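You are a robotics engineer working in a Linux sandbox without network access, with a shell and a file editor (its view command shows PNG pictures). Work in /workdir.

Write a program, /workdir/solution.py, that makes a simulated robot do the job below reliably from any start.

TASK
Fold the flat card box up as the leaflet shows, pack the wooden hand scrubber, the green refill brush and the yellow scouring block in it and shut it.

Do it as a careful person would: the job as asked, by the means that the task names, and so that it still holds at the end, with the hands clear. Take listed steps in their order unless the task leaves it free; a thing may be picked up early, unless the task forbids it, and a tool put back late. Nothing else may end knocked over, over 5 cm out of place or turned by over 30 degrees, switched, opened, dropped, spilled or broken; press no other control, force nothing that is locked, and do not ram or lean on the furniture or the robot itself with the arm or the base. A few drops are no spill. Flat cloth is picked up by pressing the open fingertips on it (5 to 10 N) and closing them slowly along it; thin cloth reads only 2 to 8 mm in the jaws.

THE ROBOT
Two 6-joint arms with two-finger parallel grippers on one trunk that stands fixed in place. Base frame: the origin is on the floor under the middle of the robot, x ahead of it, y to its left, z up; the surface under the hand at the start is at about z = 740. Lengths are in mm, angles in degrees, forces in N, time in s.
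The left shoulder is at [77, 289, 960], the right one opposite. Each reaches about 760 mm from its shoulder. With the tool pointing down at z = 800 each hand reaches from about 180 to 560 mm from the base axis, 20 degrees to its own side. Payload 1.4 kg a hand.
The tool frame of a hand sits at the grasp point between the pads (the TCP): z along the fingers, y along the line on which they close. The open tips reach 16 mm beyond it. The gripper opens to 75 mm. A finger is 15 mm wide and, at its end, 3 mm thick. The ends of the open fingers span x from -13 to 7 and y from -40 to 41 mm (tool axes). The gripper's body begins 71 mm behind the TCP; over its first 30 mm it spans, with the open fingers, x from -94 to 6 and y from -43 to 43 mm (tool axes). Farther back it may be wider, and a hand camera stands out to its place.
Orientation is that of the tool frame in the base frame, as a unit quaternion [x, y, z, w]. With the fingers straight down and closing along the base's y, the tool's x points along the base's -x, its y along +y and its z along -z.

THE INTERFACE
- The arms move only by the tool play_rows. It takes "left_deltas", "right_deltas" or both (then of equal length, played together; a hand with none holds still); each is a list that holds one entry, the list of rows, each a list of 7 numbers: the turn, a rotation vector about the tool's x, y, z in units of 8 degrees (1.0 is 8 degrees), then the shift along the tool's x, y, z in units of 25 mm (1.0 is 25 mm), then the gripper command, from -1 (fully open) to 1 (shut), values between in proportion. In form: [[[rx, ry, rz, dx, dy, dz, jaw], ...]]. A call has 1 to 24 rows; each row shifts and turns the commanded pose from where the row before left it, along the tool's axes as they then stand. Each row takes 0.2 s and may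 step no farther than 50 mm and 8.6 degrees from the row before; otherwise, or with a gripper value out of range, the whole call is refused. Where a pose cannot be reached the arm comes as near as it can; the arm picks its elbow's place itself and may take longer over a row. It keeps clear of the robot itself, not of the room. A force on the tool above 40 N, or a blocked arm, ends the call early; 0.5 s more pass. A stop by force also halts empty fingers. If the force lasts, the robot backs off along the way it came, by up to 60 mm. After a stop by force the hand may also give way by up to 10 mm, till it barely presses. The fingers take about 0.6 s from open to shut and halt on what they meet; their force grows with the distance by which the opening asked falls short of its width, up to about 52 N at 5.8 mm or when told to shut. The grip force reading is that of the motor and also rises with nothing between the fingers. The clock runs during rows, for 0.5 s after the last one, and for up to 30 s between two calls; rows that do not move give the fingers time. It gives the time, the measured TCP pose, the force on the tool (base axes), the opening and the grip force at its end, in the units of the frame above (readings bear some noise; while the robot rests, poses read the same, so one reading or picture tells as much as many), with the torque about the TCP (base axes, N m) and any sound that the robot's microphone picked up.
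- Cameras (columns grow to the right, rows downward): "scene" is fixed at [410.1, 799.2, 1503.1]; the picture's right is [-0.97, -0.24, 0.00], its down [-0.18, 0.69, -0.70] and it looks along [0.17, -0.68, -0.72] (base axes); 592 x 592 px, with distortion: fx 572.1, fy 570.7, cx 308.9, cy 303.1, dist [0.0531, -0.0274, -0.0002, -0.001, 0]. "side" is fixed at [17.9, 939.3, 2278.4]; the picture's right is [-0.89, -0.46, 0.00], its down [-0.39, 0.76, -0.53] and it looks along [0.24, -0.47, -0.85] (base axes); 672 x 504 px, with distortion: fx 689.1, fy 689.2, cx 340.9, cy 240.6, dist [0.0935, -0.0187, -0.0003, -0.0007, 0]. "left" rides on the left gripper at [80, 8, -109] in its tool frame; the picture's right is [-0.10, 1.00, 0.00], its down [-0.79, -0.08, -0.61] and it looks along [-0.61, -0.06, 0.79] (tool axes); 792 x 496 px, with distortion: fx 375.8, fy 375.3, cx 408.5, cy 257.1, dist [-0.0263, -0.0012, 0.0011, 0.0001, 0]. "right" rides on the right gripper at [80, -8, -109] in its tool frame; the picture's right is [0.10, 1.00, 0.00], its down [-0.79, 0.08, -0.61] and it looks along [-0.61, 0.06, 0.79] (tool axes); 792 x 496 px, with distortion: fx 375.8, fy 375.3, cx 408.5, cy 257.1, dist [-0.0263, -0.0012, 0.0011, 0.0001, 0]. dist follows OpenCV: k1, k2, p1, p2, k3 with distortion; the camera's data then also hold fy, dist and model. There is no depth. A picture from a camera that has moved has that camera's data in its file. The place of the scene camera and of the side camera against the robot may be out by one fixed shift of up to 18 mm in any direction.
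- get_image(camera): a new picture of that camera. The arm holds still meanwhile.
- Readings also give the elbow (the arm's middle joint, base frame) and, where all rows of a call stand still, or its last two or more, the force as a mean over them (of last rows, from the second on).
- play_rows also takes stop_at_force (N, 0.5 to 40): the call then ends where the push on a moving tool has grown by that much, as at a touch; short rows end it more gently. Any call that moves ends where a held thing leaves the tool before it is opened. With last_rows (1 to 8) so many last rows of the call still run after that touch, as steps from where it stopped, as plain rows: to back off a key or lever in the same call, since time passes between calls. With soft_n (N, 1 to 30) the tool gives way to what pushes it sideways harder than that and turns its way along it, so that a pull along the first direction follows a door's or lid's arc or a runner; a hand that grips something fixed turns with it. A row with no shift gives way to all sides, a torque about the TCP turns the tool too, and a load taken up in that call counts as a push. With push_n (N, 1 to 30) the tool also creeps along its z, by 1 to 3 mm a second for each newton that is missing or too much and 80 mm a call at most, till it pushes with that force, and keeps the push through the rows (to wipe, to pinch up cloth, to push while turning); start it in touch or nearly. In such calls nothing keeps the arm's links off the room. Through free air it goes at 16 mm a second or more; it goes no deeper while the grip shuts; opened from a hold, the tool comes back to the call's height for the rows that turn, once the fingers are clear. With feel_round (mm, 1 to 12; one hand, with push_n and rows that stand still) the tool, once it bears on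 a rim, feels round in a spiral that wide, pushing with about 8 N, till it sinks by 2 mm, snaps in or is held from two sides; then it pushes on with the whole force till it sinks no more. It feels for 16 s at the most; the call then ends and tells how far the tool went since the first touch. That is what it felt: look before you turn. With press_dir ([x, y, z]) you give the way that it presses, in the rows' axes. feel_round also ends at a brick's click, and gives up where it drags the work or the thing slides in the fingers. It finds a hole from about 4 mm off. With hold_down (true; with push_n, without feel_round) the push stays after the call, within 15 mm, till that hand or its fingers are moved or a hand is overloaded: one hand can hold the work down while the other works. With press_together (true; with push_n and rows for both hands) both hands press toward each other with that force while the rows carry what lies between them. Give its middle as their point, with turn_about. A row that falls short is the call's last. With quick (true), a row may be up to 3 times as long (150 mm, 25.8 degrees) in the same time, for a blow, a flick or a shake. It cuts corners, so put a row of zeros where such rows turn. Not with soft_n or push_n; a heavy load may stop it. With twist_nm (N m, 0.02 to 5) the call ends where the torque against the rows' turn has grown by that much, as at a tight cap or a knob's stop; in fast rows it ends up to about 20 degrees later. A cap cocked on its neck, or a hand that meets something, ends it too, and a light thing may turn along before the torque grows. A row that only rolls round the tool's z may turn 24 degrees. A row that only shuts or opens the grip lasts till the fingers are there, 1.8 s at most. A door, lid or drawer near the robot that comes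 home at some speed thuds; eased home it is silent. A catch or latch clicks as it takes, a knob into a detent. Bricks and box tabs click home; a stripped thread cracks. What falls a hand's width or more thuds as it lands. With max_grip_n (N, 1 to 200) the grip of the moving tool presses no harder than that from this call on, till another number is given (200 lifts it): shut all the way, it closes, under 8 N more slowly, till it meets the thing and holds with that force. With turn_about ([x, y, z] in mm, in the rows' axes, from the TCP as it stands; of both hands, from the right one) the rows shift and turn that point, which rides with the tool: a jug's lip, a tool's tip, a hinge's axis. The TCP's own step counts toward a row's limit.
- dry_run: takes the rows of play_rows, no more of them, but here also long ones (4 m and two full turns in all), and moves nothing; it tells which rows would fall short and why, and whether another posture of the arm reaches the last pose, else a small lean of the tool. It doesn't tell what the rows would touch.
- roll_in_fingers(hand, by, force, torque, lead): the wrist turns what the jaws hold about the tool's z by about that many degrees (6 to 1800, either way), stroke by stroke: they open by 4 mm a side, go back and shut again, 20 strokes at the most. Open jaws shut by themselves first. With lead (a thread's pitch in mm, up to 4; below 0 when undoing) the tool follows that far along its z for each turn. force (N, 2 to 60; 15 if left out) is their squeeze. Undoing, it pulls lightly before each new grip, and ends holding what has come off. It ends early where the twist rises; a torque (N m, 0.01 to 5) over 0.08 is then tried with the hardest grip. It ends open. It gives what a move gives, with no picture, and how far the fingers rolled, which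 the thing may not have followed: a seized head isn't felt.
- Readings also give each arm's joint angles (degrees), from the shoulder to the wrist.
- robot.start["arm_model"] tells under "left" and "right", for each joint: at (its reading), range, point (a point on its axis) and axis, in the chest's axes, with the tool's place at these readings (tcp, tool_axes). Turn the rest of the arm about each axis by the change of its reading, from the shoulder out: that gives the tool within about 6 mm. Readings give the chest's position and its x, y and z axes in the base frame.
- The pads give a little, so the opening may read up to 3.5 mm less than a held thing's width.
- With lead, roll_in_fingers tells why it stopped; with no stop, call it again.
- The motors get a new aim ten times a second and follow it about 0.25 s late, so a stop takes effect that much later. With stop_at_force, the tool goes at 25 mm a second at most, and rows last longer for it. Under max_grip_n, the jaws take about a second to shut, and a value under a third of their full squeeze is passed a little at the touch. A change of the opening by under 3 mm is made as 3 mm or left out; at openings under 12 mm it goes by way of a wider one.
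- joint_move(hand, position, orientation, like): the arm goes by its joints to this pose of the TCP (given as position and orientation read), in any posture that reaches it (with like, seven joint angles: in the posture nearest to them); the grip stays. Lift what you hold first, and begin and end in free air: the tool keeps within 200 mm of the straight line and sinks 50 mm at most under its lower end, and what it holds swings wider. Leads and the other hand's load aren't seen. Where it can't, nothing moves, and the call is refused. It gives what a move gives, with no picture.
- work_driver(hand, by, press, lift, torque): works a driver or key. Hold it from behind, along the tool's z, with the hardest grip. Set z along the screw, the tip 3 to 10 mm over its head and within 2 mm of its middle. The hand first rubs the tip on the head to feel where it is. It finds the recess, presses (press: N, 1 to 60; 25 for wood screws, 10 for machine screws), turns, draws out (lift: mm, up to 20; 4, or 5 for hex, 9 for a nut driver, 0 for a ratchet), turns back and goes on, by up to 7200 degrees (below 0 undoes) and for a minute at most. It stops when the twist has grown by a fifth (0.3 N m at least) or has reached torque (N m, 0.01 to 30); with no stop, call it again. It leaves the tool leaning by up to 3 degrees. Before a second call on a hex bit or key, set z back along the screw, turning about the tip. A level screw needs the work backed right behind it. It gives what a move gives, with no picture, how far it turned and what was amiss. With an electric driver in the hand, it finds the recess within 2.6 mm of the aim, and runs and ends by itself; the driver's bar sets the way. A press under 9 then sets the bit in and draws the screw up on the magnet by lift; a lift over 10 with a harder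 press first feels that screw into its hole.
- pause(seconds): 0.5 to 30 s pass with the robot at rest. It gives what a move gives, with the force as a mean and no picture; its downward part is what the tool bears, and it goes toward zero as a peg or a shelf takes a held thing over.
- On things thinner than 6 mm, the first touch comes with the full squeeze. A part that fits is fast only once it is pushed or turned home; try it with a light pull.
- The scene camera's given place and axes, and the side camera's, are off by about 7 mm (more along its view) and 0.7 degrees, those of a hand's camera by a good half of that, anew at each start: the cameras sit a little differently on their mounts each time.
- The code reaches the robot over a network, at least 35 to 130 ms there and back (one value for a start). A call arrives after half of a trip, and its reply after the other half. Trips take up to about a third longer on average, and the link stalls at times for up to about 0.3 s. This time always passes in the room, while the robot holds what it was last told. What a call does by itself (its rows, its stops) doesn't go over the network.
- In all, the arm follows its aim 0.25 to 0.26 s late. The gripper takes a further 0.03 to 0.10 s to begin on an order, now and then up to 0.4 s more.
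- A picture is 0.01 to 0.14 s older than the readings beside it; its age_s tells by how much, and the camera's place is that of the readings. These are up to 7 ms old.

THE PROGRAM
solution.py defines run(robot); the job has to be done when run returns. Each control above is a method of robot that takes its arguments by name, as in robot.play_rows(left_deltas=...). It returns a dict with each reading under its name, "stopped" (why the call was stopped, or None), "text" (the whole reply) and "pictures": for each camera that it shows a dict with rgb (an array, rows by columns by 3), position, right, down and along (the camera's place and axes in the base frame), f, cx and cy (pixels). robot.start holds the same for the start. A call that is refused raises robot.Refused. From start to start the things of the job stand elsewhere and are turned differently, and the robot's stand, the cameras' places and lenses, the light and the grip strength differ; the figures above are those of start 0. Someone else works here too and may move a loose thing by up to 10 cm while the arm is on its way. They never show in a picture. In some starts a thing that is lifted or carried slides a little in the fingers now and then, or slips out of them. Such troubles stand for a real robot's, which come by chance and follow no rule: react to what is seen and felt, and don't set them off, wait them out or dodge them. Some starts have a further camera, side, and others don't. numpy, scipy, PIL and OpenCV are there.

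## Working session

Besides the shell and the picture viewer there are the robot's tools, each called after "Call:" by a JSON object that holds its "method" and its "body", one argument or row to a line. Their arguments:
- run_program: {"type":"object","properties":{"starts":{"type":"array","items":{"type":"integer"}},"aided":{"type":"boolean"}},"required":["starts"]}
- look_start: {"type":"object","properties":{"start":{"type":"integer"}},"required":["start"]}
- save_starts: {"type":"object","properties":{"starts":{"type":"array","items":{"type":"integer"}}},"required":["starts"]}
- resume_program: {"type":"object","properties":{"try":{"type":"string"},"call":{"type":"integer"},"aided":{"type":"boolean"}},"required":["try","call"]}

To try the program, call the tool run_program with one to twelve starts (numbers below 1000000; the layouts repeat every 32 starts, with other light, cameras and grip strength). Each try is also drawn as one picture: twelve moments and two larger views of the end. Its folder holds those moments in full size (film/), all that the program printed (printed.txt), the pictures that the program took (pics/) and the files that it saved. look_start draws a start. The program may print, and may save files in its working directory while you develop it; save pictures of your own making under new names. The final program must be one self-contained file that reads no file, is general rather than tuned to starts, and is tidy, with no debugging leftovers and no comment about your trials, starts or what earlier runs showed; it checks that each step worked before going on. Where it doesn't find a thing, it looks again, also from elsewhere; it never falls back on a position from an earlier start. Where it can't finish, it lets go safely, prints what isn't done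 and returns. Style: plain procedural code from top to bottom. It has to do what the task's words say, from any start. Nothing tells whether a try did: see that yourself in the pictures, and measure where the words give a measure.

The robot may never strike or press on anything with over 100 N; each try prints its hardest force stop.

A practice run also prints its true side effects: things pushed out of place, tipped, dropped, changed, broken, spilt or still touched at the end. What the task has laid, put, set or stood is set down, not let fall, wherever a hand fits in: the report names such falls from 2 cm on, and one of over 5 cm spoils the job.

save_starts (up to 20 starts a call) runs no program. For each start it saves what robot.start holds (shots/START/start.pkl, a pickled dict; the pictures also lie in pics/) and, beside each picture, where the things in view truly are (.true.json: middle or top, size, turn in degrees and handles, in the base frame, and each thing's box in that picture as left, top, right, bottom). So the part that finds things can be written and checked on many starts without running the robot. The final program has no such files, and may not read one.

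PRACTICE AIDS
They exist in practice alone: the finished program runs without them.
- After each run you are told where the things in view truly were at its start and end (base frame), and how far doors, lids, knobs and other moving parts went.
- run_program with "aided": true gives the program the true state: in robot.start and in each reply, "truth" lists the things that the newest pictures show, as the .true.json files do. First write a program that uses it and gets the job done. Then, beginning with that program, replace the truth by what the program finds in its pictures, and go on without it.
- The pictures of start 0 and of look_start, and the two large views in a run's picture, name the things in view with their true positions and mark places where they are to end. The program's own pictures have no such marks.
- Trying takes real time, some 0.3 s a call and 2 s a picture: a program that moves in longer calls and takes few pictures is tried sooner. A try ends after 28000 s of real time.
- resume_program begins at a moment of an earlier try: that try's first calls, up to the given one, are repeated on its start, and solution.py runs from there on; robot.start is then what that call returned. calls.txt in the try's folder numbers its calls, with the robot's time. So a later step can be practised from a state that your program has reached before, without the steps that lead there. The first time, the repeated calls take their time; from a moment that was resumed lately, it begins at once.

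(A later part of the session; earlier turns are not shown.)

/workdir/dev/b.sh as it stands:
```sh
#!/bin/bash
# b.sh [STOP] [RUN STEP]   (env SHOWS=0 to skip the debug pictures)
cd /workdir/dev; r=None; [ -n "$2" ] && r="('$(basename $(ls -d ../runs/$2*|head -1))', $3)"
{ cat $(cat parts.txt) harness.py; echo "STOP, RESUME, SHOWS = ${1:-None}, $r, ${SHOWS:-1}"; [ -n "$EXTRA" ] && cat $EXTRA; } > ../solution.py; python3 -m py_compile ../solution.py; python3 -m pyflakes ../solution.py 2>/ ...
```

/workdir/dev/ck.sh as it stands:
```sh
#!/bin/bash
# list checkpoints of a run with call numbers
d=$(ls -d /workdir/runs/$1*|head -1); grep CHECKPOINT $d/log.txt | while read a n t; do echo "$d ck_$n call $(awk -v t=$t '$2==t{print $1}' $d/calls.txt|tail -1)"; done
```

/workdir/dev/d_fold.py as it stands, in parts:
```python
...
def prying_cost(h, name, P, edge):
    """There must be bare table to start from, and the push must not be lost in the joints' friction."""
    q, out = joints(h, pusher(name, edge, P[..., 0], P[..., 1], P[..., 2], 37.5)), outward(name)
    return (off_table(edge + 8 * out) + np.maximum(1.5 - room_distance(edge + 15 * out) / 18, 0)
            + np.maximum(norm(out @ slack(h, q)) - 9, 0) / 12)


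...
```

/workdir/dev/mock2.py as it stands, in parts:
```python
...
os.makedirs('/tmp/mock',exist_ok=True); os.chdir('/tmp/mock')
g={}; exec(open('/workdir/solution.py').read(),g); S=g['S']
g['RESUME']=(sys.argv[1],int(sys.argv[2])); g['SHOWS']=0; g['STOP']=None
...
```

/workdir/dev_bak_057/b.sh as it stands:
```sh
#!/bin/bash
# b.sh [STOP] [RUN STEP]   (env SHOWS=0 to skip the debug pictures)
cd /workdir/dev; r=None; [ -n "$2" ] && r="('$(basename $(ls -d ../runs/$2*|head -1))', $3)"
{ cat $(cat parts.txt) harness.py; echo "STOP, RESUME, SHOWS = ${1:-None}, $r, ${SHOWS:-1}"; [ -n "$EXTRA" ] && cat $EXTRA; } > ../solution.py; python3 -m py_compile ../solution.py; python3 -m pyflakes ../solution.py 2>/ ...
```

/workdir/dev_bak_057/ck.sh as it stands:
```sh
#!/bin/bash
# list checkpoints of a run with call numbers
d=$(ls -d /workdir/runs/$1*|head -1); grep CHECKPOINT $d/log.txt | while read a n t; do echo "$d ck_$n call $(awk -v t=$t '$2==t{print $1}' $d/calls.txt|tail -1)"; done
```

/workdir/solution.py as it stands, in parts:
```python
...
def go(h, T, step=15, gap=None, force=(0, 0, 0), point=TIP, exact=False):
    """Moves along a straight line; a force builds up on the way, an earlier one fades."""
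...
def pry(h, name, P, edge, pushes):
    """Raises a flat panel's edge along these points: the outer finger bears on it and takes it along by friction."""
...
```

View /tmp/maps.png

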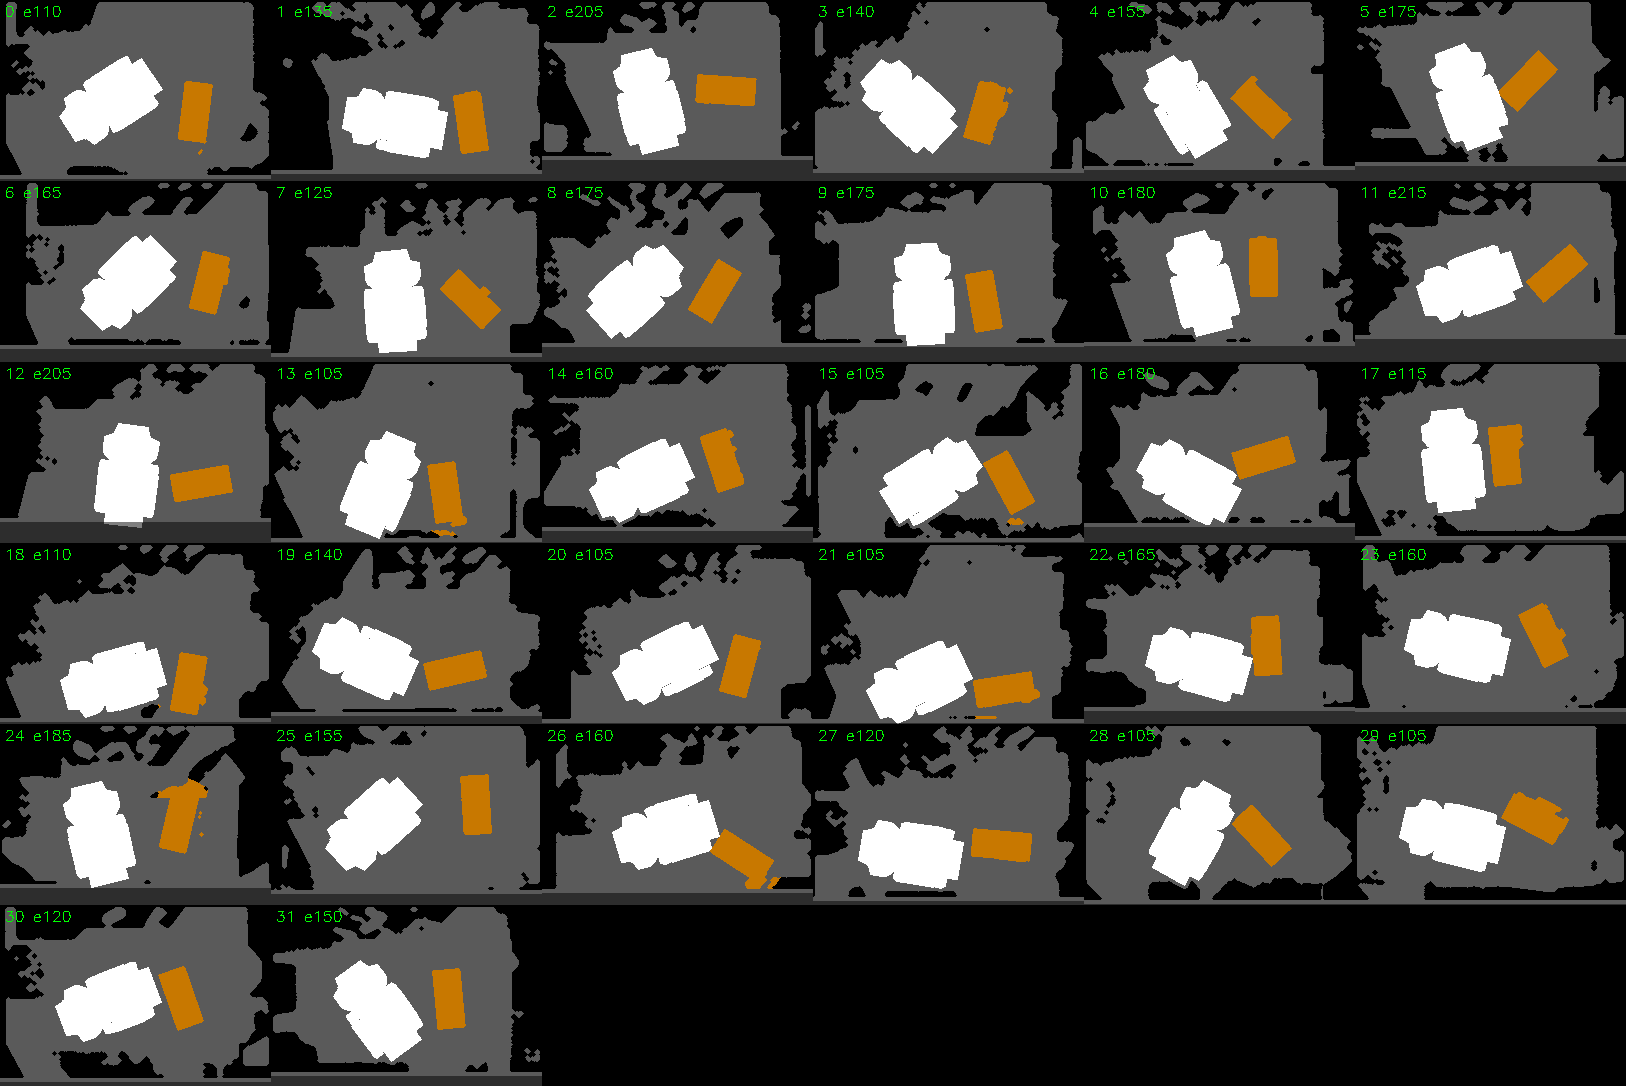

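```bash
cd /workdir/dev
cat > allmock.sh <<'EOF'
#!/bin/bash
# allmock.sh [layouts] : kinematic dry runs from the synthetic checkpoints
mkdir -p /tmp/mk; cp /workdir/solution.py /tmp/mk/solution.py
echo ${@:-$(seq 0 31)} | tr ' ' '\n' | xargs -P 2 -I{} sh -c 'OPENBLAS_NUM_THREADS=1 SOL=/tmp/mk/solution.py nice -n 15 python3 /workdir/dev/mock2.py syn_start{} 0 > /tmp/mk/{}.txt 2>&1'
EOF
chmod +x allmock.sh; sed -i "s#open('/workdir/solution.py')#open(os.environ.get('SOL','/workdir/solution.py'))#" mock2.py; ./b.sh; (timeout 500 ./allmock.sh 12; cut -c1-150 /tmp/mk/12.txt)
```

```text
== left side 151 left [ 8.   0.   0.5 -0.3 38.1] -0.36
== right side 151 right [ 7.9 -0.1 -0.1  0.3 38. ] -0.74
CHECK 1 cpu 5 rows 568
== left back ear 160 left [  7.5  27.3  46.9   4.8  -5.4 -48.3] -0.4
== right back ear 160 right [  2.7 -39.5 -46.2  -4.1   1.3  97.1] -0.59
  in place left front ear -1.19
  place [405 100 -95] -0.67
  route [370. 119. -96.] [405 100 -95] [ 0.5 -1.  -0.7] [46. 48. 50. 53. 55. 58. 60. 63. 66. 68. 69. 69.]
  carry right right side [30.  -0.2 -0.1 -0.5] 2 -0.0
== left front ear 160 left [  2.7  28.  109.  -40.  -20.9 -76.9] -0.67
== right front ear 160 right [-19.9 -45.   44.8 -28.5 -11.4  74.7] -0.88
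CHECK 2 cpu 27 rows 1610
== left side 93 left left side [30.  -0.1  0.2  0.5] -0.0
== right side 93 right right side [30.   0.2 -0.  -0.6] -0.0
CHECK 3 cpu 28 rows 1746
  in place front wall -8.12
  place [380 100   0] -2.18
  place [360 140  -8] -0.26
  route [405. 100. -95.] [360 140  -8] [ 0.1 -0.2  0.1] [70. 68. 68. 68. 68. 52. 42. 35. 30. 30. 31. 31.]
  carry left right side [30.   0.3  0.1 -0.4] 4 -0.0
== front wall 0 right [ 8.  -0.1 -0.2  0.2] -0.26
CHECK 4 cpu 36 rows 2353
== back wall 0 left right side [ 30.   14.  -26.1  -0.6] -0.76
CHECK 5 cpu 37 rows 2495
  in place right lid wing -3.04
  place [ 290  110 -100] -0.67
  route [360. 140.  -8.] [ 290  110 -100] [ 0.7 -1.1  0.9] [42. 44. 38. 34. 32. 31. 33. 36. 40. 46. 46. 28.]
  carry left left side [30.   1.3 16.6  1. ] 4 -0.02
== left lid wing 160 left [   8.    -1.3    0.8 -211.3   38. ] -0.67
== right lid wing 160 right [ 10.    4.9  -0.  208.4  39.4] -0.58
CHECK 6 cpu 45 rows 3212
  in place base -2.94
  place [390 110  -8] -0.48
  route [ 290.  110. -100.] [390 110  -8] [ 0.5 -1.  -0.7] [48. 52. 49. 47. 47. 47. 50. 54. 60. 64. 62. 55.]
  carry left left side [30.   1.3 16.6  1. ] 4 -0.02
== base 0 left left side [30.  0. -0. -1.] -0.48
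CHECK 7 cpu 61 rows 3432
== lid flap 0 left [18.  -2.2 26.9  0.1] -0.55
CHECK 8 cpu 64 rows 3716
== pack yellow scouring block right [ -9.5  -0.4 -48.9  37.5] -0.01
  glance at yellow scouring block 0 0 0
== pack green refill brush right [-22.5  -0.   94.3  53.8] -0.08
  glance at green refill brush 0 0 0
== pack wooden hand scrubber right [-14.8   1.3 -14.2  68.7] -0.04
  glance at wooden hand scrubber 0 0 0
CHECK 9 cpu 66 rows 4051
== lid 0 left [-5.4  0.1  0.1] [  0.    0.1   0.1 -29.8] -0.48
CHECK 10 cpu 69 rows 4408
```

```bash
cd /workdir/dev; nohup ./allmock.sh > /dev/null 2>&1 &
cd /workdir/dev; ./b.sh 4 055_start12 1; ./ck.sh 055_start12; ./ck.sh 055_start9; ./ck.sh 055_start8;  ./ck.sh 055_start0
```

```text
/workdir/runs/055_start12 ck_0 call 
/workdir/runs/055_start12 ck_1 call 
/workdir/runs/055_start9 ck_0 call 
/workdir/runs/055_start9 ck_1 call 
/workdir/runs/055_start9 ck_2 call 
/workdir/runs/055_start9 ck_3 call 
/workdir/runs/055_start8 ck_0 call 
/workdir/runs/055_start8 ck_1 call 
/workdir/runs/055_start8 ck_2 call 
/workdir/runs/055_start8 ck_3 call 
/workdir/runs/055_start0 ck_0 call 
/workdir/runs/055_start0 ck_1 call 
/workdir/runs/055_start0 ck_2 call 
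/workdir/runs/055_start0 ck_3 call awk: fatal: cannot open file `113' for reading: No such file or directory
awk: fatal: cannot open file `364' for reading: No such file or directory
awk: fatal: cannot open file `118' for reading: No such file or directory
awk: fatal: cannot open file `391' for reading: No such file or directory
awk: fatal: cannot open file `964' for reading: No such file or directory
awk: fatal: cannot open file `1034' for reading: No such file or directory
awk: fatal: cannot open file `113' for reading: No such file or directory
awk: fatal: cannot open file `962' for reading: No such file or directory
awk: fatal: cannot open file `1485' for reading: No such file or directory
awk: fatal: cannot open file `1541' for reading: No such file or directory
awk: fatal: cannot open file `120' for reading: No such file or directory
awk: fatal: cannot open file `509' for reading: No such file or directory
awk: fatal: cannot open file `1321' for reading: No such file or directory
awk: fatal: cannot open file `1393' for reading: No such file or directory
```

```bash
cd /workdir/dev; cat > ck.sh <<'EOF'
#!/bin/bash
# ck.sh RUN : the call numbers of a run's checkpoints
for d in /workdir/runs/$1*; do echo -n "$(basename $d):"; grep -o "CHECKPOINT .*" $d/log.txt | while read _ n t _; do echo -n " ck_$n=$(awk -v t=$t '$4=="pause" && ($2-t)^2<.02 {print $1}' $d/calls.txt | tail -1)"; done; echo; done
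EOF
./ck.sh 055; tail -2 /tmp/mk/0.txt; tail -1 ../solution.py
```

```text
055_start0: ck_0=40 ck_1=214 ck_2=578 ck_3=618
055_start1: ck_0=41
055_start10: ck_0=42 ck_1=179
055_start12: ck_0=36 ck_1=156
055_start8: ck_0=40 ck_1=416 ck_2=649 ck_3=684
055_start9: ck_0=42 ck_1=172 ck_2=418 ck_3=455
                                                                               ~^^^^^
KeyError: 'S'
STOP, RESUME, SHOWS = 4, ('055_start12', 1), 1
```

```bash
cd /workdir/dev; pkill -f allmock.sh; pkill xargs; pkill -f mock2.py; ./b.sh; (nohup ./allmock.sh > /dev/null 2>&1 &); sleep 20; cat /tmp/mk/0.txt | head -3; tail -1 ../solution.py
```

```text
STOP, RESUME, SHOWS = None, None, 1
```

Call:
{"method": "run_program", "body": {
  "starts": [12,9,1,0,5],
  "aided": true
}}

```text
start 12: the program ran to its end; ended at 1671 s after 972 calls; force stops 0; side effects: none; picture: runs/057_start12/film.png
truly, at the start (base frame, mm): flat card box middle [370.0, 119.0, 741.0], turned -96.0 degrees; wooden hand scrubber middle [410.0, -338.0, 754.0], turned 14.0 degrees; flat card box inside top [372.0, 119.0, 743.0], turned -96.0 degrees; green refill brush middle [397.0, -254.0, 754.0], turned -170.0 degrees; yellow scouring block middle [379.0, -171.0, 754.0], turned 7.0 degrees; flat card box right front ear middle [255.0, 7.0, 741.0], turned to -0.0 degrees (shut 90.0, open 0.0); flat card box front wall middle [267.0, 130.0, 741.0], turned to -0.0 degrees (shut 90.0, open 0.0); flat card box right side middle [357.0, -3.0, 741.0], turned to 0.0 degrees (shut 90.0, open 0.0); flat card box wall top middle [237.0, 133.0, 741.0], turned to -0.0 degrees (shut 90.0, open 0.0); flat card box inner wall middle [208.0, 136.0, 741.0], turned to -0.0 degrees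 (shut 90.0, open 0.0); flat card box right back ear middle [459.0, -14.0, 741.0], turned to 0.0 degrees (shut 90.0, open 0.0); grey order tray middle [395.0, -254.0, 746.0], turned 10.0 degrees; flat card box left front ear middle [281.0, 252.0, 741.0], turned to -0.0 degrees (shut 90.0, open 0.0); flat card box back wall middle [473.0, 108.0, 741.0], turned to -0.0 degrees (shut 90.0, open 0.0); flat card box left side middle [383.0, 242.0, 741.0], turned to 0.0 degrees (shut 90.0, open 0.0); flat card box left back ear middle [485.0, 231.0, 741.0], turned to 0.0 degrees (shut 90.0, open 0.0)
truly, at the end (base frame, mm): flat card box middle [385.0, 119.0, 741.0], turned -7.0 degrees; wooden hand scrubber middle [418.0, 93.0, 753.0], turned -7.0 degrees; flat card box inside top [386.0, 121.0, 743.0], turned -7.0 degrees; green refill brush middle [422.0, 156.0, 753.0], turned -93.0 degrees; yellow scouring block middle [347.0, 131.0, 753.0], turned 83.0 degrees; grey order tray middle [395.0, -254.0, 746.0], turned 10.0 degrees; flat card box left back ear middle [328.0, 200.0, 768.0], turned to 89.5 degrees (shut 90.0, open 0.0); flat card box back wall middle [395.0, 197.0, 768.0], turned to 87.8 degrees (shut 90.0, open 0.0); flat card box right back ear middle [461.0, 185.0, 768.0], turned to 89.5 degrees (shut 90.0, open 0.0); flat card box left lid wing middle [294.0, 135.0, 771.0], turned to 88.4 degrees (shut 90.0, open 0.0); tea towel middle [591.0, 582.0, 760.0], its own corners [[704.0, 507.0, 769.0], [704.0, 656.0, 745.0], [490.0, 656.0, 745.0], [482.0, 511.0, 764.0]], 25% lying open; flat card box lid middle [386.0, 127.0, 791.0], turned to 94.9 degrees (shut 90.0, open 0.0); flat card box left side middle [290.0, 131.0, 768.0], turned to 90.4 degrees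 (shut 90.0, open 0.0); white towel tub middle [593.0, 580.0, 765.0], turned -90.0 degrees
truly, parts that move: flat card box right front ear turns from 90 (shut) to 0 (open) degrees: -0 at the start, -59 to 170 on the way, 89.6 at the end; flat card box front wall turns from 90 (shut) to 0 (open) degrees: -0 at the start, -0 to 90.7 on the way, 89.6 at the end; flat card box right side turns from 90 (shut) to 0 (open) degrees: 0 at the start, 0 to 155.2 on the way, 90.4 at the end; flat card box wall top turns from 90 (shut) to 0 (open) degrees: -0 at the start, -0 to 98.5 on the way, 79.5 at the end; flat card box inner wall turns from 90 (shut) to 0 (open) degrees: -0 at the start, -1.6 to 109.9 on the way, 99.6 at the end; flat card box right back ear turns from 90 (shut) to 0 (open) degrees: 0 at the start, -58.9 to 171.6 on the way, 89.5 at the end; flat card box left front ear turns from 90 (shut) to 0 (open) degrees: -0 at the start, -44.6 to 164.6 on the way, 89.6 at the end; flat card box back wall turns from 90 (shut) to 0 (open) degrees: -0 at the start, -0.6 to 90.5 on the way, 87.8 at the end

start 9: the program ran to its end; ended at 904 s after 511 calls; force stops 1, the hardest at 44 N; side effects: order box front is still touched; order box inner is still touched; order box roll is still touched; picture: runs/057_start9/film.png
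truly, at the start (base frame, mm): flat card box middle [371.0, 196.0, 741.0], turned -87.0 degrees; wooden hand scrubber middle [485.0, -87.0, 754.0], turned 104.0 degrees; flat card box inside top [372.0, 196.0, 743.0], turned -87.0 degrees; green refill brush middle [400.0, -99.0, 754.0], turned -80.0 degrees; yellow scouring block middle [317.0, -116.0, 754.0], turned 97.0 degrees; grey order tray middle [401.0, -102.0, 746.0], turned 100.0 degrees; flat card box front wall middle [267.0, 192.0, 741.0], turned to -0.0 degrees (shut 90.0, open 0.0); flat card box wall top middle [238.0, 190.0, 741.0], turned to -0.0 degrees (shut 90.0, open 0.0); flat card box inner wall middle [208.0, 189.0, 741.0], turned to -0.0 degrees (shut 90.0, open 0.0); flat card box right front ear middle [274.0, 69.0, 741.0], turned to -0.0 degrees (shut 90.0, open 0.0); flat card box right side middle [376.0, 73.0, 741.0], turned to -0.0 degrees (shut 90.0, open 0.0); flat card box left front ear middle [263.0, 315.0, 741.0], turned to -0.0 degrees (shut 90.0, open 0.0); flat card box left side middle [365.0, 319.0, 741.0], turned to -0.0 degrees (shut 90.0, open 0.0); flat card box back wall middle [474.0, 201.0, 741.0], turned to -0.0 degrees (shut 90.0, open 0.0); flat card box right back ear middle [479.0, 78.0, 741.0], turned to 0.0 degrees (shut 90.0, open 0.0); flat card box left back ear middle [468.0, 324.0, 741.0], turned to 0.0 degrees (shut 90.0, open 0.0)
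truly, at the end (base frame, mm): flat card box middle [325.0, -398.0, 969.0], turned -28.0 degrees; wooden hand scrubber middle [485.0, -87.0, 754.0], turned 104.0 degrees; flat card box inside top [327.0, -396.0, 969.0], turned -28.0 degrees; green refill brush middle [401.0, -98.0, 754.0], turned -80.0 degrees; yellow scouring block middle [318.0, -116.0, 754.0], turned 97.0 degrees; flat card box front wall middle [323.0, -469.0, 1011.0], turned to 87.8 degrees (shut 90.0, open 0.0); flat card box inner wall middle [331.0, -453.0, 1010.0], turned to 86.1 degrees (shut 90.0, open 0.0); flat card box wall top middle [342.0, -465.0, 1031.0], turned to 69.5 degrees (shut 90.0, open 0.0); flat card box left front ear middle [277.0, -439.0, 1050.0], turned to 89.5 degrees (shut 90.0, open 0.0); flat card box right front ear middle [372.0, -490.0, 969.0], turned to 89.5 degrees (shut 90.0, open 0.0); flat card box left side middle [274.0, -360.0, 1046.0], turned to 89.7 degrees (shut 90.0, open 0.0); flat card box right side middle [411.0, -433.0, 931.0], turned to 90.3 degrees (shut 90.0, open 0.0); flat card box left back ear middle [314.0, -302.0, 1007.0], turned to 86.1 degrees (shut 90.0, open 0.0); flat card box right back ear middle [408.0, -355.0, 928.0], turned to 92.3 degrees (shut 90.0, open 0.0); flat card box back wall middle [341.0, -307.0, 930.0], turned to -31.2 degrees (shut 90.0, open 0.0); flat card box lid middle [330.0, -231.0, 869.0], turned to 1.7 degrees (shut 90.0, open 0.0)
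truly, parts that move: flat card box front wall turns from 90 (shut) to 0 (open) degrees: -0 at the start, -0.1 to 90.6 on the way, 87.8 at the end; flat card box wall top turns from 90 (shut) to 0 (open) degrees: -0 at the start, -0 to 98.3 on the way, 69.5 at the end; flat card box inner wall turns from 90 (shut) to 0 (open) degrees: -0 at the start, -1.1 to 111.7 on the way, 86.1 at the end; flat card box right front ear turns from 90 (shut) to 0 (open) degrees: -0 at the start, -55.2 to 152.5 on the way, 89.5 at the end; flat card box right side turns from 90 (shut) to 0 (open) degrees: -0 at the start, -0 to 154.3 on the way, 90.3 at the end; flat card box left front ear turns from 90 (shut) to 0 (open) degrees: -0 at the start, -44.1 to 163.8 on the way, 89.5 at the end; flat card box left side turns from 90 (shut) to 0 (open) degrees: -0 at the start, -0 to 151.2 on the way, 89.7 at the end; flat card box back wall turns from 90 (shut) to 0 (open) degrees: -0 at the start, -72.5 to 5.6 on the way, -31.2 at the end

start 1: the program ran to its end; ended at 1144 s after 659 calls; force stops 1, the hardest at 40 N; side effects: order box lid is still touched; order box right dust is still touched; picture: runs/057_start1/film.png
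truly, at the start (base frame, mm): flat card box middle [381.0, 70.0, 741.0], turned -10.0 degrees; wooden hand scrubber middle [472.0, -235.0, 754.0], turned 102.0 degrees; flat card box inside top [382.0, 71.0, 743.0], turned -10.0 degrees; green refill brush middle [388.0, -244.0, 754.0], turned -82.0 degrees; yellow scouring block middle [304.0, -259.0, 754.0], turned 95.0 degrees; flat card box left side middle [260.0, 92.0, 741.0], turned to 0.0 degrees (shut 90.0, open 0.0); flat card box left front ear middle [242.0, -9.0, 741.0], turned to -0.0 degrees (shut 90.0, open 0.0); grey order tray middle [388.0, -247.0, 746.0], turned 98.0 degrees; flat card box front wall middle [363.0, -32.0, 741.0], turned to -0.0 degrees (shut 90.0, open 0.0); flat card box left back ear middle [279.0, 193.0, 741.0], turned to 0.0 degrees (shut 90.0, open 0.0); flat card box wall top middle [358.0, -61.0, 741.0], turned to -0.0 degrees (shut 90.0, open 0.0); flat card box inner wall middle [352.0, -90.0, 741.0], turned to 0.0 degrees (shut 90.0, open 0.0); flat card box back wall middle [400.0, 171.0, 741.0], turned to -0.0 degrees (shut 90.0, open 0.0); flat card box right side middle [503.0, 48.0, 741.0], turned to 0.0 degrees (shut 90.0, open 0.0); flat card box left lid wing middle [308.0, 291.0, 741.0], turned to 0.0 degrees (shut 90.0, open 0.0); flat card box right front ear middle [484.0, -53.0, 741.0], turned to -0.0 degrees (shut 90.0, open 0.0)
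truly, at the end (base frame, mm): flat card box middle [313.0, -140.0, 796.0], turned 69.0 degrees; wooden hand scrubber middle [472.0, -235.0, 754.0], turned 102.0 degrees; flat card box inside top [312.0, -139.0, 798.0], turned 69.0 degrees; green refill brush middle [388.0, -245.0, 754.0], turned -82.0 degrees; yellow scouring block middle [304.0, -259.0, 754.0], turned 95.0 degrees; flat card box left side middle [291.0, -234.0, 826.0], turned to 87.0 degrees (shut 90.0, open 0.0); flat card box left back ear middle [246.0, -182.0, 865.0], turned to 89.0 degrees (shut 90.0, open 0.0); flat card box left front ear middle [361.0, -233.0, 784.0], turned to 85.7 degrees (shut 90.0, open 0.0); tea towel middle [491.0, 582.0, 760.0], its own corners [[604.0, 507.0, 769.0], [604.0, 656.0, 745.0], [390.0, 656.0, 745.0], [382.0, 511.0, 764.0]], 25% lying open; grey order tray middle [388.0, -247.0, 746.0], turned 98.0 degrees; white towel tub middle [493.0, 580.0, 765.0], turned -90.0 degrees; flat card box inner wall middle [420.0, -181.0, 798.0], turned to 77.6 degrees (shut 90.0, open 0.0); flat card box left lid wing middle [97.0, -171.0, 871.0], turned to 1.1 degrees (shut 90.0, open 0.0); flat card box wall top middle [422.0, -184.0, 771.0], turned to 8.8 degrees (shut 90.0, open 0.0); flat card box front wall middle [395.0, -175.0, 762.0], turned to 49.2 degrees (shut 90.0, open 0.0); flat card box back wall middle [229.0, -104.0, 843.0], turned to -21.8 degrees (shut 90.0, open 0.0)
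truly, parts that move: flat card box left side turns from 90 (shut) to 0 (open) degrees: 0 at the start, 0 to 149.2 on the way, 87 at the end; flat card box left front ear turns from 90 (shut) to 0 (open) degrees: -0 at the start, -36.7 to 159.6 on the way, 85.7 at the end; flat card box front wall turns from 90 (shut) to 0 (open) degrees: -0 at the start, -3.6 to 90.5 on the way, 49.2 at the end; flat card box left back ear turns from 90 (shut) to 0 (open) degrees: 0 at the start, -36.7 to 164.2 on the way, 89 at the end; flat card box wall top turns from 90 (shut) to 0 (open) degrees: -0 at the start, -8.9 to 98.5 on the way, 8.8 at the end; flat card box inner wall turns from 90 (shut) to 0 (open) degrees: 0 at the start, 0 to 130.8 on the way, 77.6 at the end; flat card box back wall turns from 90 (shut) to 0 (open) degrees: -0 at the start, -51.9 to 6.3 on the way, -21.8 at the end; flat card box right side turns from 90 (shut) to 0 (open) degrees: 0 at the start, 0 to 152 on the way, 89.6 at the end

start 0: the program ran to its end; ended at 1519 s after 890 calls; force stops 0; side effects: none; picture: runs/057_start0/film.png
truly, at the start (base frame, mm): flat card box middle [530.0, 149.0, 741.0], turned 33.0 degrees; wooden hand scrubber middle [359.0, -213.0, 754.0], turned -93.0 degrees; flat card box inside top [529.0, 150.0, 743.0], turned 33.0 degrees; green refill brush middle [443.0, -227.0, 754.0], turned 83.0 degrees; yellow scouring block middle [527.0, -235.0, 754.0], turned -100.0 degrees; flat card box left back ear middle [371.0, 168.0, 741.0], turned to 0.0 degrees (shut 90.0, open 0.0); grey order tray middle [443.0, -224.0, 746.0], turned -97.0 degrees; flat card box left side middle [427.0, 81.0, 741.0], turned to 0.0 degrees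 (shut 90.0, open 0.0); flat card box left lid wing middle [325.0, 259.0, 741.0], turned to 0.0 degrees (shut 90.0, open 0.0); flat card box left front ear middle [483.0, -4.0, 741.0], turned to -0.0 degrees (shut 90.0, open 0.0); flat card box back wall middle [474.0, 235.0, 741.0], turned to -0.0 degrees (shut 90.0, open 0.0); flat card box lid middle [421.0, 317.0, 741.0], turned to 0.0 degrees (shut 90.0, open 0.0); flat card box front wall middle [587.0, 62.0, 741.0], turned to -0.0 degrees (shut 90.0, open 0.0); flat card box wall top middle [603.0, 37.0, 741.0], turned to -0.0 degrees (shut 90.0, open 0.0); flat card box lid flap middle [370.0, 396.0, 741.0], turned to 0.0 degrees (shut 90.0, open 0.0); flat card box inner wall middle [619.0, 12.0, 741.0], turned to 0.0 degrees (shut 90.0, open 0.0)
truly, at the end (base frame, mm): flat card box middle [403.0, 143.0, 742.0], turned -9.0 degrees; wooden hand scrubber middle [359.0, -213.0, 754.0], turned -93.0 degrees; flat card box inside top [403.0, 144.0, 743.0], turned -9.0 degrees; green refill brush middle [443.0, -227.0, 754.0], turned 83.0 degrees; yellow scouring block middle [527.0, -235.0, 754.0], turned -100.0 degrees; flat card box left lid wing middle [323.0, 362.0, 742.0], turned to 0.1 degrees (shut 90.0, open 0.0); flat card box lid flap middle [447.0, 434.0, 742.0], turned to 0.1 degrees (shut 90.0, open 0.0); flat card box lid middle [433.0, 342.0, 741.0], turned to -0.0 degrees (shut 90.0, open 0.0); flat card box left back ear middle [345.0, 227.0, 771.0], turned to 87.8 degrees (shut 90.0, open 0.0); flat card box back wall middle [418.0, 245.0, 742.0], turned to 0.0 degrees (shut 90.0, open 0.0); grey order tray middle [443.0, -224.0, 746.0], turned -97.0 degrees; flat card box right lid wing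 middle [545.0, 328.0, 742.0], turned to 0.2 degrees (shut 90.0, open 0.0); flat card box left side middle [305.0, 157.0, 768.0], turned to 84.7 degrees (shut 90.0, open 0.0); flat card box right back ear middle [483.0, 205.0, 771.0], turned to 89.1 degrees (shut 90.0, open 0.0); flat card box left front ear middle [323.0, 79.0, 771.0], turned to 86.6 degrees (shut 90.0, open 0.0); flat card box right side middle [501.0, 128.0, 768.0], turned to 83.8 degrees (shut 90.0, open 0.0)
truly, parts that move: flat card box left back ear turns from 90 (shut) to 0 (open) degrees: 0 at the start, -45.8 to 162.5 on the way, 87.8 at the end; flat card box left side turns from 90 (shut) to 0 (open) degrees: 0 at the start, 0 to 151.4 on the way, 84.7 at the end; flat card box left lid wing turns from 90 (shut) to 0 (open) degrees: 0 at the start, 0 to 0.1 on the way, 0.1 at the end; flat card box left front ear turns from 90 (shut) to 0 (open) degrees: -0 at the start, -45.8 to 160.7 on the way, 86.6 at the end; flat card box back wall turns from 90 (shut) to 0 (open) degrees: -0 at the start, -1.5 to 0.1 on the way, 0 at the end; flat card box lid turns from 90 (shut) to 0 (open) degrees: 0 at the start, -0.4 to 0.2 on the way, -0 at the end; flat card box front wall turns from 90 (shut) to 0 (open) degrees: -0 at the start, -0 to 24.7 on the way, 7.3 at the end; flat card box wall top turns from 90 (shut) to 0 (open) degrees: -0 at the start, -0 to 155 on the way, 91.6 at the end

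start 5: the program ran to its end; ended at 1127 s after 617 calls; force stops 0; side effects: none; picture: runs/057_start5/film.png
truly, at the start (base frame, mm): flat card box middle [459.0, 168.0, 741.0], turned -70.0 degrees; wooden hand scrubber middle [657.0, -171.0, 754.0], turned 50.0 degrees; flat card box inside top [460.0, 169.0, 743.0], turned -70.0 degrees; green refill brush middle [598.0, -110.0, 754.0], turned -134.0 degrees; yellow scouring block middle [535.0, -53.0, 754.0], turned 43.0 degrees; flat card box front wall middle [362.0, 133.0, 741.0], turned to -0.0 degrees (shut 90.0, open 0.0); flat card box wall top middle [334.0, 123.0, 741.0], turned to -0.0 degrees (shut 90.0, open 0.0); flat card box inner wall middle [306.0, 113.0, 741.0], turned to -0.0 degrees (shut 90.0, open 0.0); flat card box left front ear middle [321.0, 249.0, 741.0], turned to -0.0 degrees (shut 90.0, open 0.0); flat card box left side middle [417.0, 284.0, 741.0], turned to 0.0 degrees (shut 90.0, open 0.0); flat card box right front ear middle [404.0, 18.0, 741.0], turned to -0.0 degrees (shut 90.0, open 0.0); flat card box right side middle [501.0, 53.0, 741.0], turned to -0.0 degrees (shut 90.0, open 0.0); flat card box back wall middle [556.0, 203.0, 741.0], turned to -0.0 degrees (shut 90.0, open 0.0); flat card box left back ear middle [514.0, 319.0, 741.0], turned to 0.0 degrees (shut 90.0, open 0.0); flat card box right back ear middle [597.0, 87.0, 741.0], turned to 0.0 degrees (shut 90.0, open 0.0); flat card box lid middle [648.0, 237.0, 741.0], turned to 0.0 degrees (shut 90.0, open 0.0)
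truly, at the end (base frame, mm): flat card box middle [458.0, 198.0, 742.0], turned -24.0 degrees; wooden hand scrubber middle [657.0, -171.0, 754.0], turned 50.0 degrees; flat card box inside top [459.0, 199.0, 743.0], turned -24.0 degrees; green refill brush middle [598.0, -110.0, 754.0], turned -134.0 degrees; yellow scouring block middle [535.0, -53.0, 754.0], turned 43.0 degrees; flat card box left lid wing middle [439.0, 430.0, 742.0], turned to 0.5 degrees (shut 90.0, open 0.0); flat card box left back ear middle [426.0, 294.0, 769.0], turned to 87.2 degrees (shut 90.0, open 0.0); flat card box left side middle [369.0, 237.0, 768.0], turned to 87.2 degrees (shut 90.0, open 0.0); flat card box lid middle [540.0, 381.0, 742.0], turned to -0.0 degrees (shut 90.0, open 0.0); flat card box back wall middle [500.0, 292.0, 742.0], turned to 0.0 degrees (shut 90.0, open 0.0); flat card box left front ear middle [366.0, 158.0, 769.0], turned to 89.3 degrees (shut 90.0, open 0.0); flat card box lid flap middle [578.0, 467.0, 742.0], turned to 0.1 degrees (shut 90.0, open 0.0); flat card box right back ear middle [550.0, 237.0, 769.0], turned to 89.8 degrees (shut 90.0, open 0.0); flat card box right side middle [547.0, 158.0, 768.0], turned to 89.0 degrees (shut 90.0, open 0.0); flat card box right lid wing middle [644.0, 339.0, 742.0], turned to 0.0 degrees (shut 90.0, open 0.0); flat card box front wall middle [416.0, 103.0, 742.0], turned to 0.4 degrees (shut 90.0, open 0.0)
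truly, parts that move: flat card box front wall turns from 90 (shut) to 0 (open) degrees: -0 at the start, -0.3 to 0.9 on the way, 0.4 at the end; flat card box wall top turns from 90 (shut) to 0 (open) degrees: -0 at the start, -0 to -0 on the way, 0 at the end; flat card box inner wall turns from 90 (shut) to 0 (open) degrees: -0 at the start, -0 to -0 on the way, -0 at the end; flat card box left front ear turns from 90 (shut) to 0 (open) degrees: -0 at the start, -28.4 to 164.9 on the way, 89.3 at the end; flat card box left side turns from 90 (shut) to 0 (open) degrees: 0 at the start, 0 to 147.1 on the way, 87.2 at the end; flat card box right front ear turns from 90 (shut) to 0 (open) degrees: -0 at the start, -46.9 to 164.5 on the way, 89.9 at the end; flat card box right side turns from 90 (shut) to 0 (open) degrees: -0 at the start, -0 to 152 on the way, 89 at the end; flat card box back wall turns from 90 (shut) to 0 (open) degrees: -0 at the start, -1.2 to 0.7 on the way, 0 at the end
```

```bash
cd /workdir/runs; for s in 12 9; do echo "=== $s"; grep -c PRINT 057_start$s/log.txt; grep -v "cal view\|glance\|spot" 057_start$s/log.txt | sed -n '/CHECKPOINT 3/,/CHECKPOINT 4/p' | cut -c1-210 | head -62; done
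```

```text
=== 12
1
CHECKPOINT 3 608.8 real 747 cpu 51
  in place front wall -10.04
  place [380 100   0] -1.47
  place [380 100  16] -0.29
  route [400.7 100.9 -95. ] [380 100  16] [-7.7 14.1  0.5] [68. 68. 68. 68. 53. 35. 24. 20. 20. 30. 30. 20.]
  carry right left side [30.   4.5 51.8  0.4] 4 -0.19
 [0N 2.0] [1N 2.0] [1N 2.0] [1N 2.0] [2N 2.0] [1N 2.0] [1N 2.0] [1N 2.0]    led tip [-96.5  -4.7  30.6] F [ 0.  1. -1.]
  #32 look 0.94 at 382 94 16 err [ 6.9 -3.2 -0.4] LS=89 RS=84 LF=91 RF=92 LB=90(87) RB=92
== front wall 0 right [ 9.5  2.6 -0.6 13.7] -0.29
    holds tip [ 3.9 57.   7.1] F [-3.  6. 27.]
    table tip [  11.3 -192.7   -0.2] F [-2. -1.  7.]
    bears tip [  11.3 -188.2   -0. ] F [ -5. -12.   2.]
    pried err [ 0.7 -1.1  0.8] LB=87 WT=6 tip [  13.  -183.6   68.5] F [ 5.  2. -1.]
    k1 2N gap 0 tip [  15.5 -175.8   33.2] F [ 3. -7. -0.]
    k2 3N gap 0 err [-0.1 -0.4  0.8] LB=87 FW=38 WT=24 IW=8 tip [  13.9 -138.2   68.2] F [ 6. -2. -1.]
    k3 2N gap 36 tip [  13.  -108.9   80.8] F [ 7.  0. -1.]
    k4 2N gap 66 tip [ 14.9 -89.9  76.6] F [-5. -2.  2.]
    k5 4N gap 72 err [-0.3  0.1  0.8] LB=87 FW=91 WT=35 IW=12 tip [ 15.  -71.9  62.2] F [ 1. -3.  4.]
    k6 5N gap 62 tip [ 14.8 -61.6  52. ] F [-5. -4.  3.]
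    k7 5N gap 48 tip [ 15.3 -57.8  45.4] F [-4. -5.  4.]
    k8 6N gap 39 tip [ 15.1 -60.2  37.6] F [-7. -7.  7.]
    k9 8N gap 28 err [-0.6  0.1  0.9] RS=91 LB=87 FW=91 WT=98 IW=44 tip [ 15.  -65.5  31.5] F [ 0. -5. 13.]
    down 27 tip [ 14.9 -68.5  10.4] F [ 6.  3. 10.]
    down 22 tip [ 13.7 -67.8  10.9] F [-5. -2. 13.]
    down 26 tip [ 13.1 -66.1   4.8] F [-2. -2. 11.]
    down 20 tip [ 13.5 -68.4   5.8] F [ 3. -0.  8.]
    squeezed gap 8.7 err [-0.9  0.8  0.9] RS=91 RF=90 LB=87 FW=90 WT=70 IW=110 tip [ 12.7 -75.4   6.1] F [ 4.  0. -3.]
    strip 10 gap 12.8 tip [ 13.9 -73.8  27.4] F [ 2.  0. 14.]
    strip 20 gap 13.6 err [-1.2  1.   0.8] RS=91 LB=87 FW=90 WT=71 IW=102 tip [ 14.4 -73.   22.1] F [ 0. -1. 21.]
    down 27 tip [ 13.8 -70.9   4.6] F [ 4.  2. 13.]
    down 22 tip [ 14.2 -69.5   5.8] F [ 6.  2. 10.]
  ODD None stopped in row 4 (right hand): the held thing left the tool; the commanded pose is now the measured one []
    squeezed gap 8.4 err [-1.9  1.6  0.8] RS=90 RF=90 LB=87 FW=90 WT=73 IW=107 tip [ 13.2 -76.5   5.2] F [-1. -2. -1.]
    strip 10 gap 9.0 tip [ 12.  -78.6  23.7] F [-4. -1. 14.]
  ODD click, click None []
    strip 20 gap 9.0 err [-2.3  2.4  0.7] RS=90 RF=90 LB=87 FW=90 WT=80 IW=101 tip [ 12.3 -77.2  24.8] F [ 1. -0. 24.]
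  #43 look 0.96 at 387 90 16 err [ 6.6 -1.9 -0.1] LS=90 RS=90 LF=91 RF=92(90) LB=90(87) RB=92 FW=90 WT=84(79) IW=96(100)
CHECKPOINT 4 818.4 real 1046 cpu 62
=== 9
2
CHECKPOINT 3 695.6 real 885 cpu 74
  in place front wall -7.98
  place [380 180  -8] -0.33
  route [ 420.9  142.1 -104. ] [380 180  -8] [19.3 25.8  4.9] [20. 25. 38. 50. 52. 49. 40. 23. 20. 20. 22. 20.]
  carry left right side [30.  -0.2 -0.1 -0.5] 4 -0.0
 [0N 2.0] [1N 2.0] [1N 2.0] [1N 2.0] [1N 2.0] [2N 2.0] [2N 2.0]    led tip [95.7 -0.4 32.2] F [-4.  1.  3.]
  #36 look 0.84 at 380 177 -8 err [9.4 1.2 0.6] LS=88 RS=90 LF=85(89) RF=80(82) LB=91(87) RB=95
== front wall 0 right [ 8.2  9.3 -0.2 -4.4] -0.31
    holds tip [ 0.9 58.5  7.2] F [-2.  5. 28.]
    table tip [  -1.6 -192.3    0.7] F [-1. -1. 13.]
    bears tip [  -7.5 -191.5   -0.3] F [ -4. -17.   3.]
    pried err [7.8 1.9 0.4] LF=89 RF=82 LB=86 WT=13 tip [  -5.3 -181.6   69.8] F [3. 4. 0.]
    k1 1N gap 0 tip [  -3.1 -171.    31.9] F [ 3. -1. -1.]
    k2 2N gap 0 err [7.8 2.9 0.5] LF=89 RF=82 LB=86 FW=32 WT=33 IW=9 tip [  -3.9 -139.8   67.7] F [ 2. -3. -2.]
    k3 1N gap 36 tip [  -4.3 -106.7   82.1] F [-4. -4.  1.]
    k4 1N gap 66 tip [ -2.  -86.9  74.7] F [2. 3. 0.]
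    k5 2N gap 72 err [7.7 3.2 0.5] RS=86 LF=90 RF=92 LB=86 FW=90 WT=37 IW=11 tip [ -5.3 -71.7  61.6] F [-3. -6.  4.]
    k6 2N gap 62 tip [ -5.  -61.8  52.5] F [-3. -7.  3.]
    k7 4N gap 48 tip [ -4.8 -58.3  44.5] F [-3. -9.  6.]
    k8 6N gap 38 tip [ -5.5 -61.1  36.2] F [ 0. -5.  9.]
  ODD None stopped in row 7 (right hand): the held thing left the tool; the commanded pose is now the measured one []
    k9 8N gap 27 err [7.4 3.3 0.6] LS=90 LF=91 RF=91 LB=86 FW=90 WT=98 IW=43 tip [ -5.7 -67.1  33.5] F [-1. -5. 12.]
  ODD None stopped in row 3 (right hand): the held thing left the tool; the commanded pose is now the measured one []
    down 27 tip [ -2.4 -68.2  13.6] F [3. 5. 7.]
    down 22 tip [ -2.1 -69.6  13.9] F [-2. -3. 16.]
  ODD None stopped in row 2 (right hand): the force on the tool passed its limit at 44 N (the readings are from after the stop); the commanded pose is now the measured one []
      ['<lambda>', 'work', 'fold_front', 'seat_tabs', 'follow'] (array([ -5.4,  38.9, 114.3,  26.9,  65.4,  36. ]), [0.5, 1.7, 4.2]) (array([51. , 66.9, 50.3, 60.5, 97. , 61.9]), [0.5, 0.9, 3.3])
PRINT the right arm was held up
  #43 look 0.05 at 424 224 -46 err [144.3 170.1 -43.7] LS=88 RS=92 LF=85(90) RF=80(90) LB=91 RB=99 FW=58(90) WT=0(71) IW=0(109) BW=0(-69) LID=0(-8)
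  #44 look 0.12 at 356 151 -2 err [156.5  94.9  10.8] LS=86(90) RS=90 LF=83(90) RF=83(90) LB=91(86) RB=95(92) FW=79(90) WT=84(71) IW=96(109) BW=0(-72) LID=0(4) LW=0(3)
  #45 look 0.03 at 279 135 -6 err [-35.3 220.  -82.2] LS=90 RS=87(90) LF=87(90) RF=80(90) LB=91(86) RB=96(92) FW=44(90) WT=53(69) IW=19(111) BW=0(-38)
PRINT the box is not to be seen as it should be. Not done: rolling the front wall, folding the back wall, folding the wings in, laying the tray down, folding the flap in, packing, shutting the lid
```

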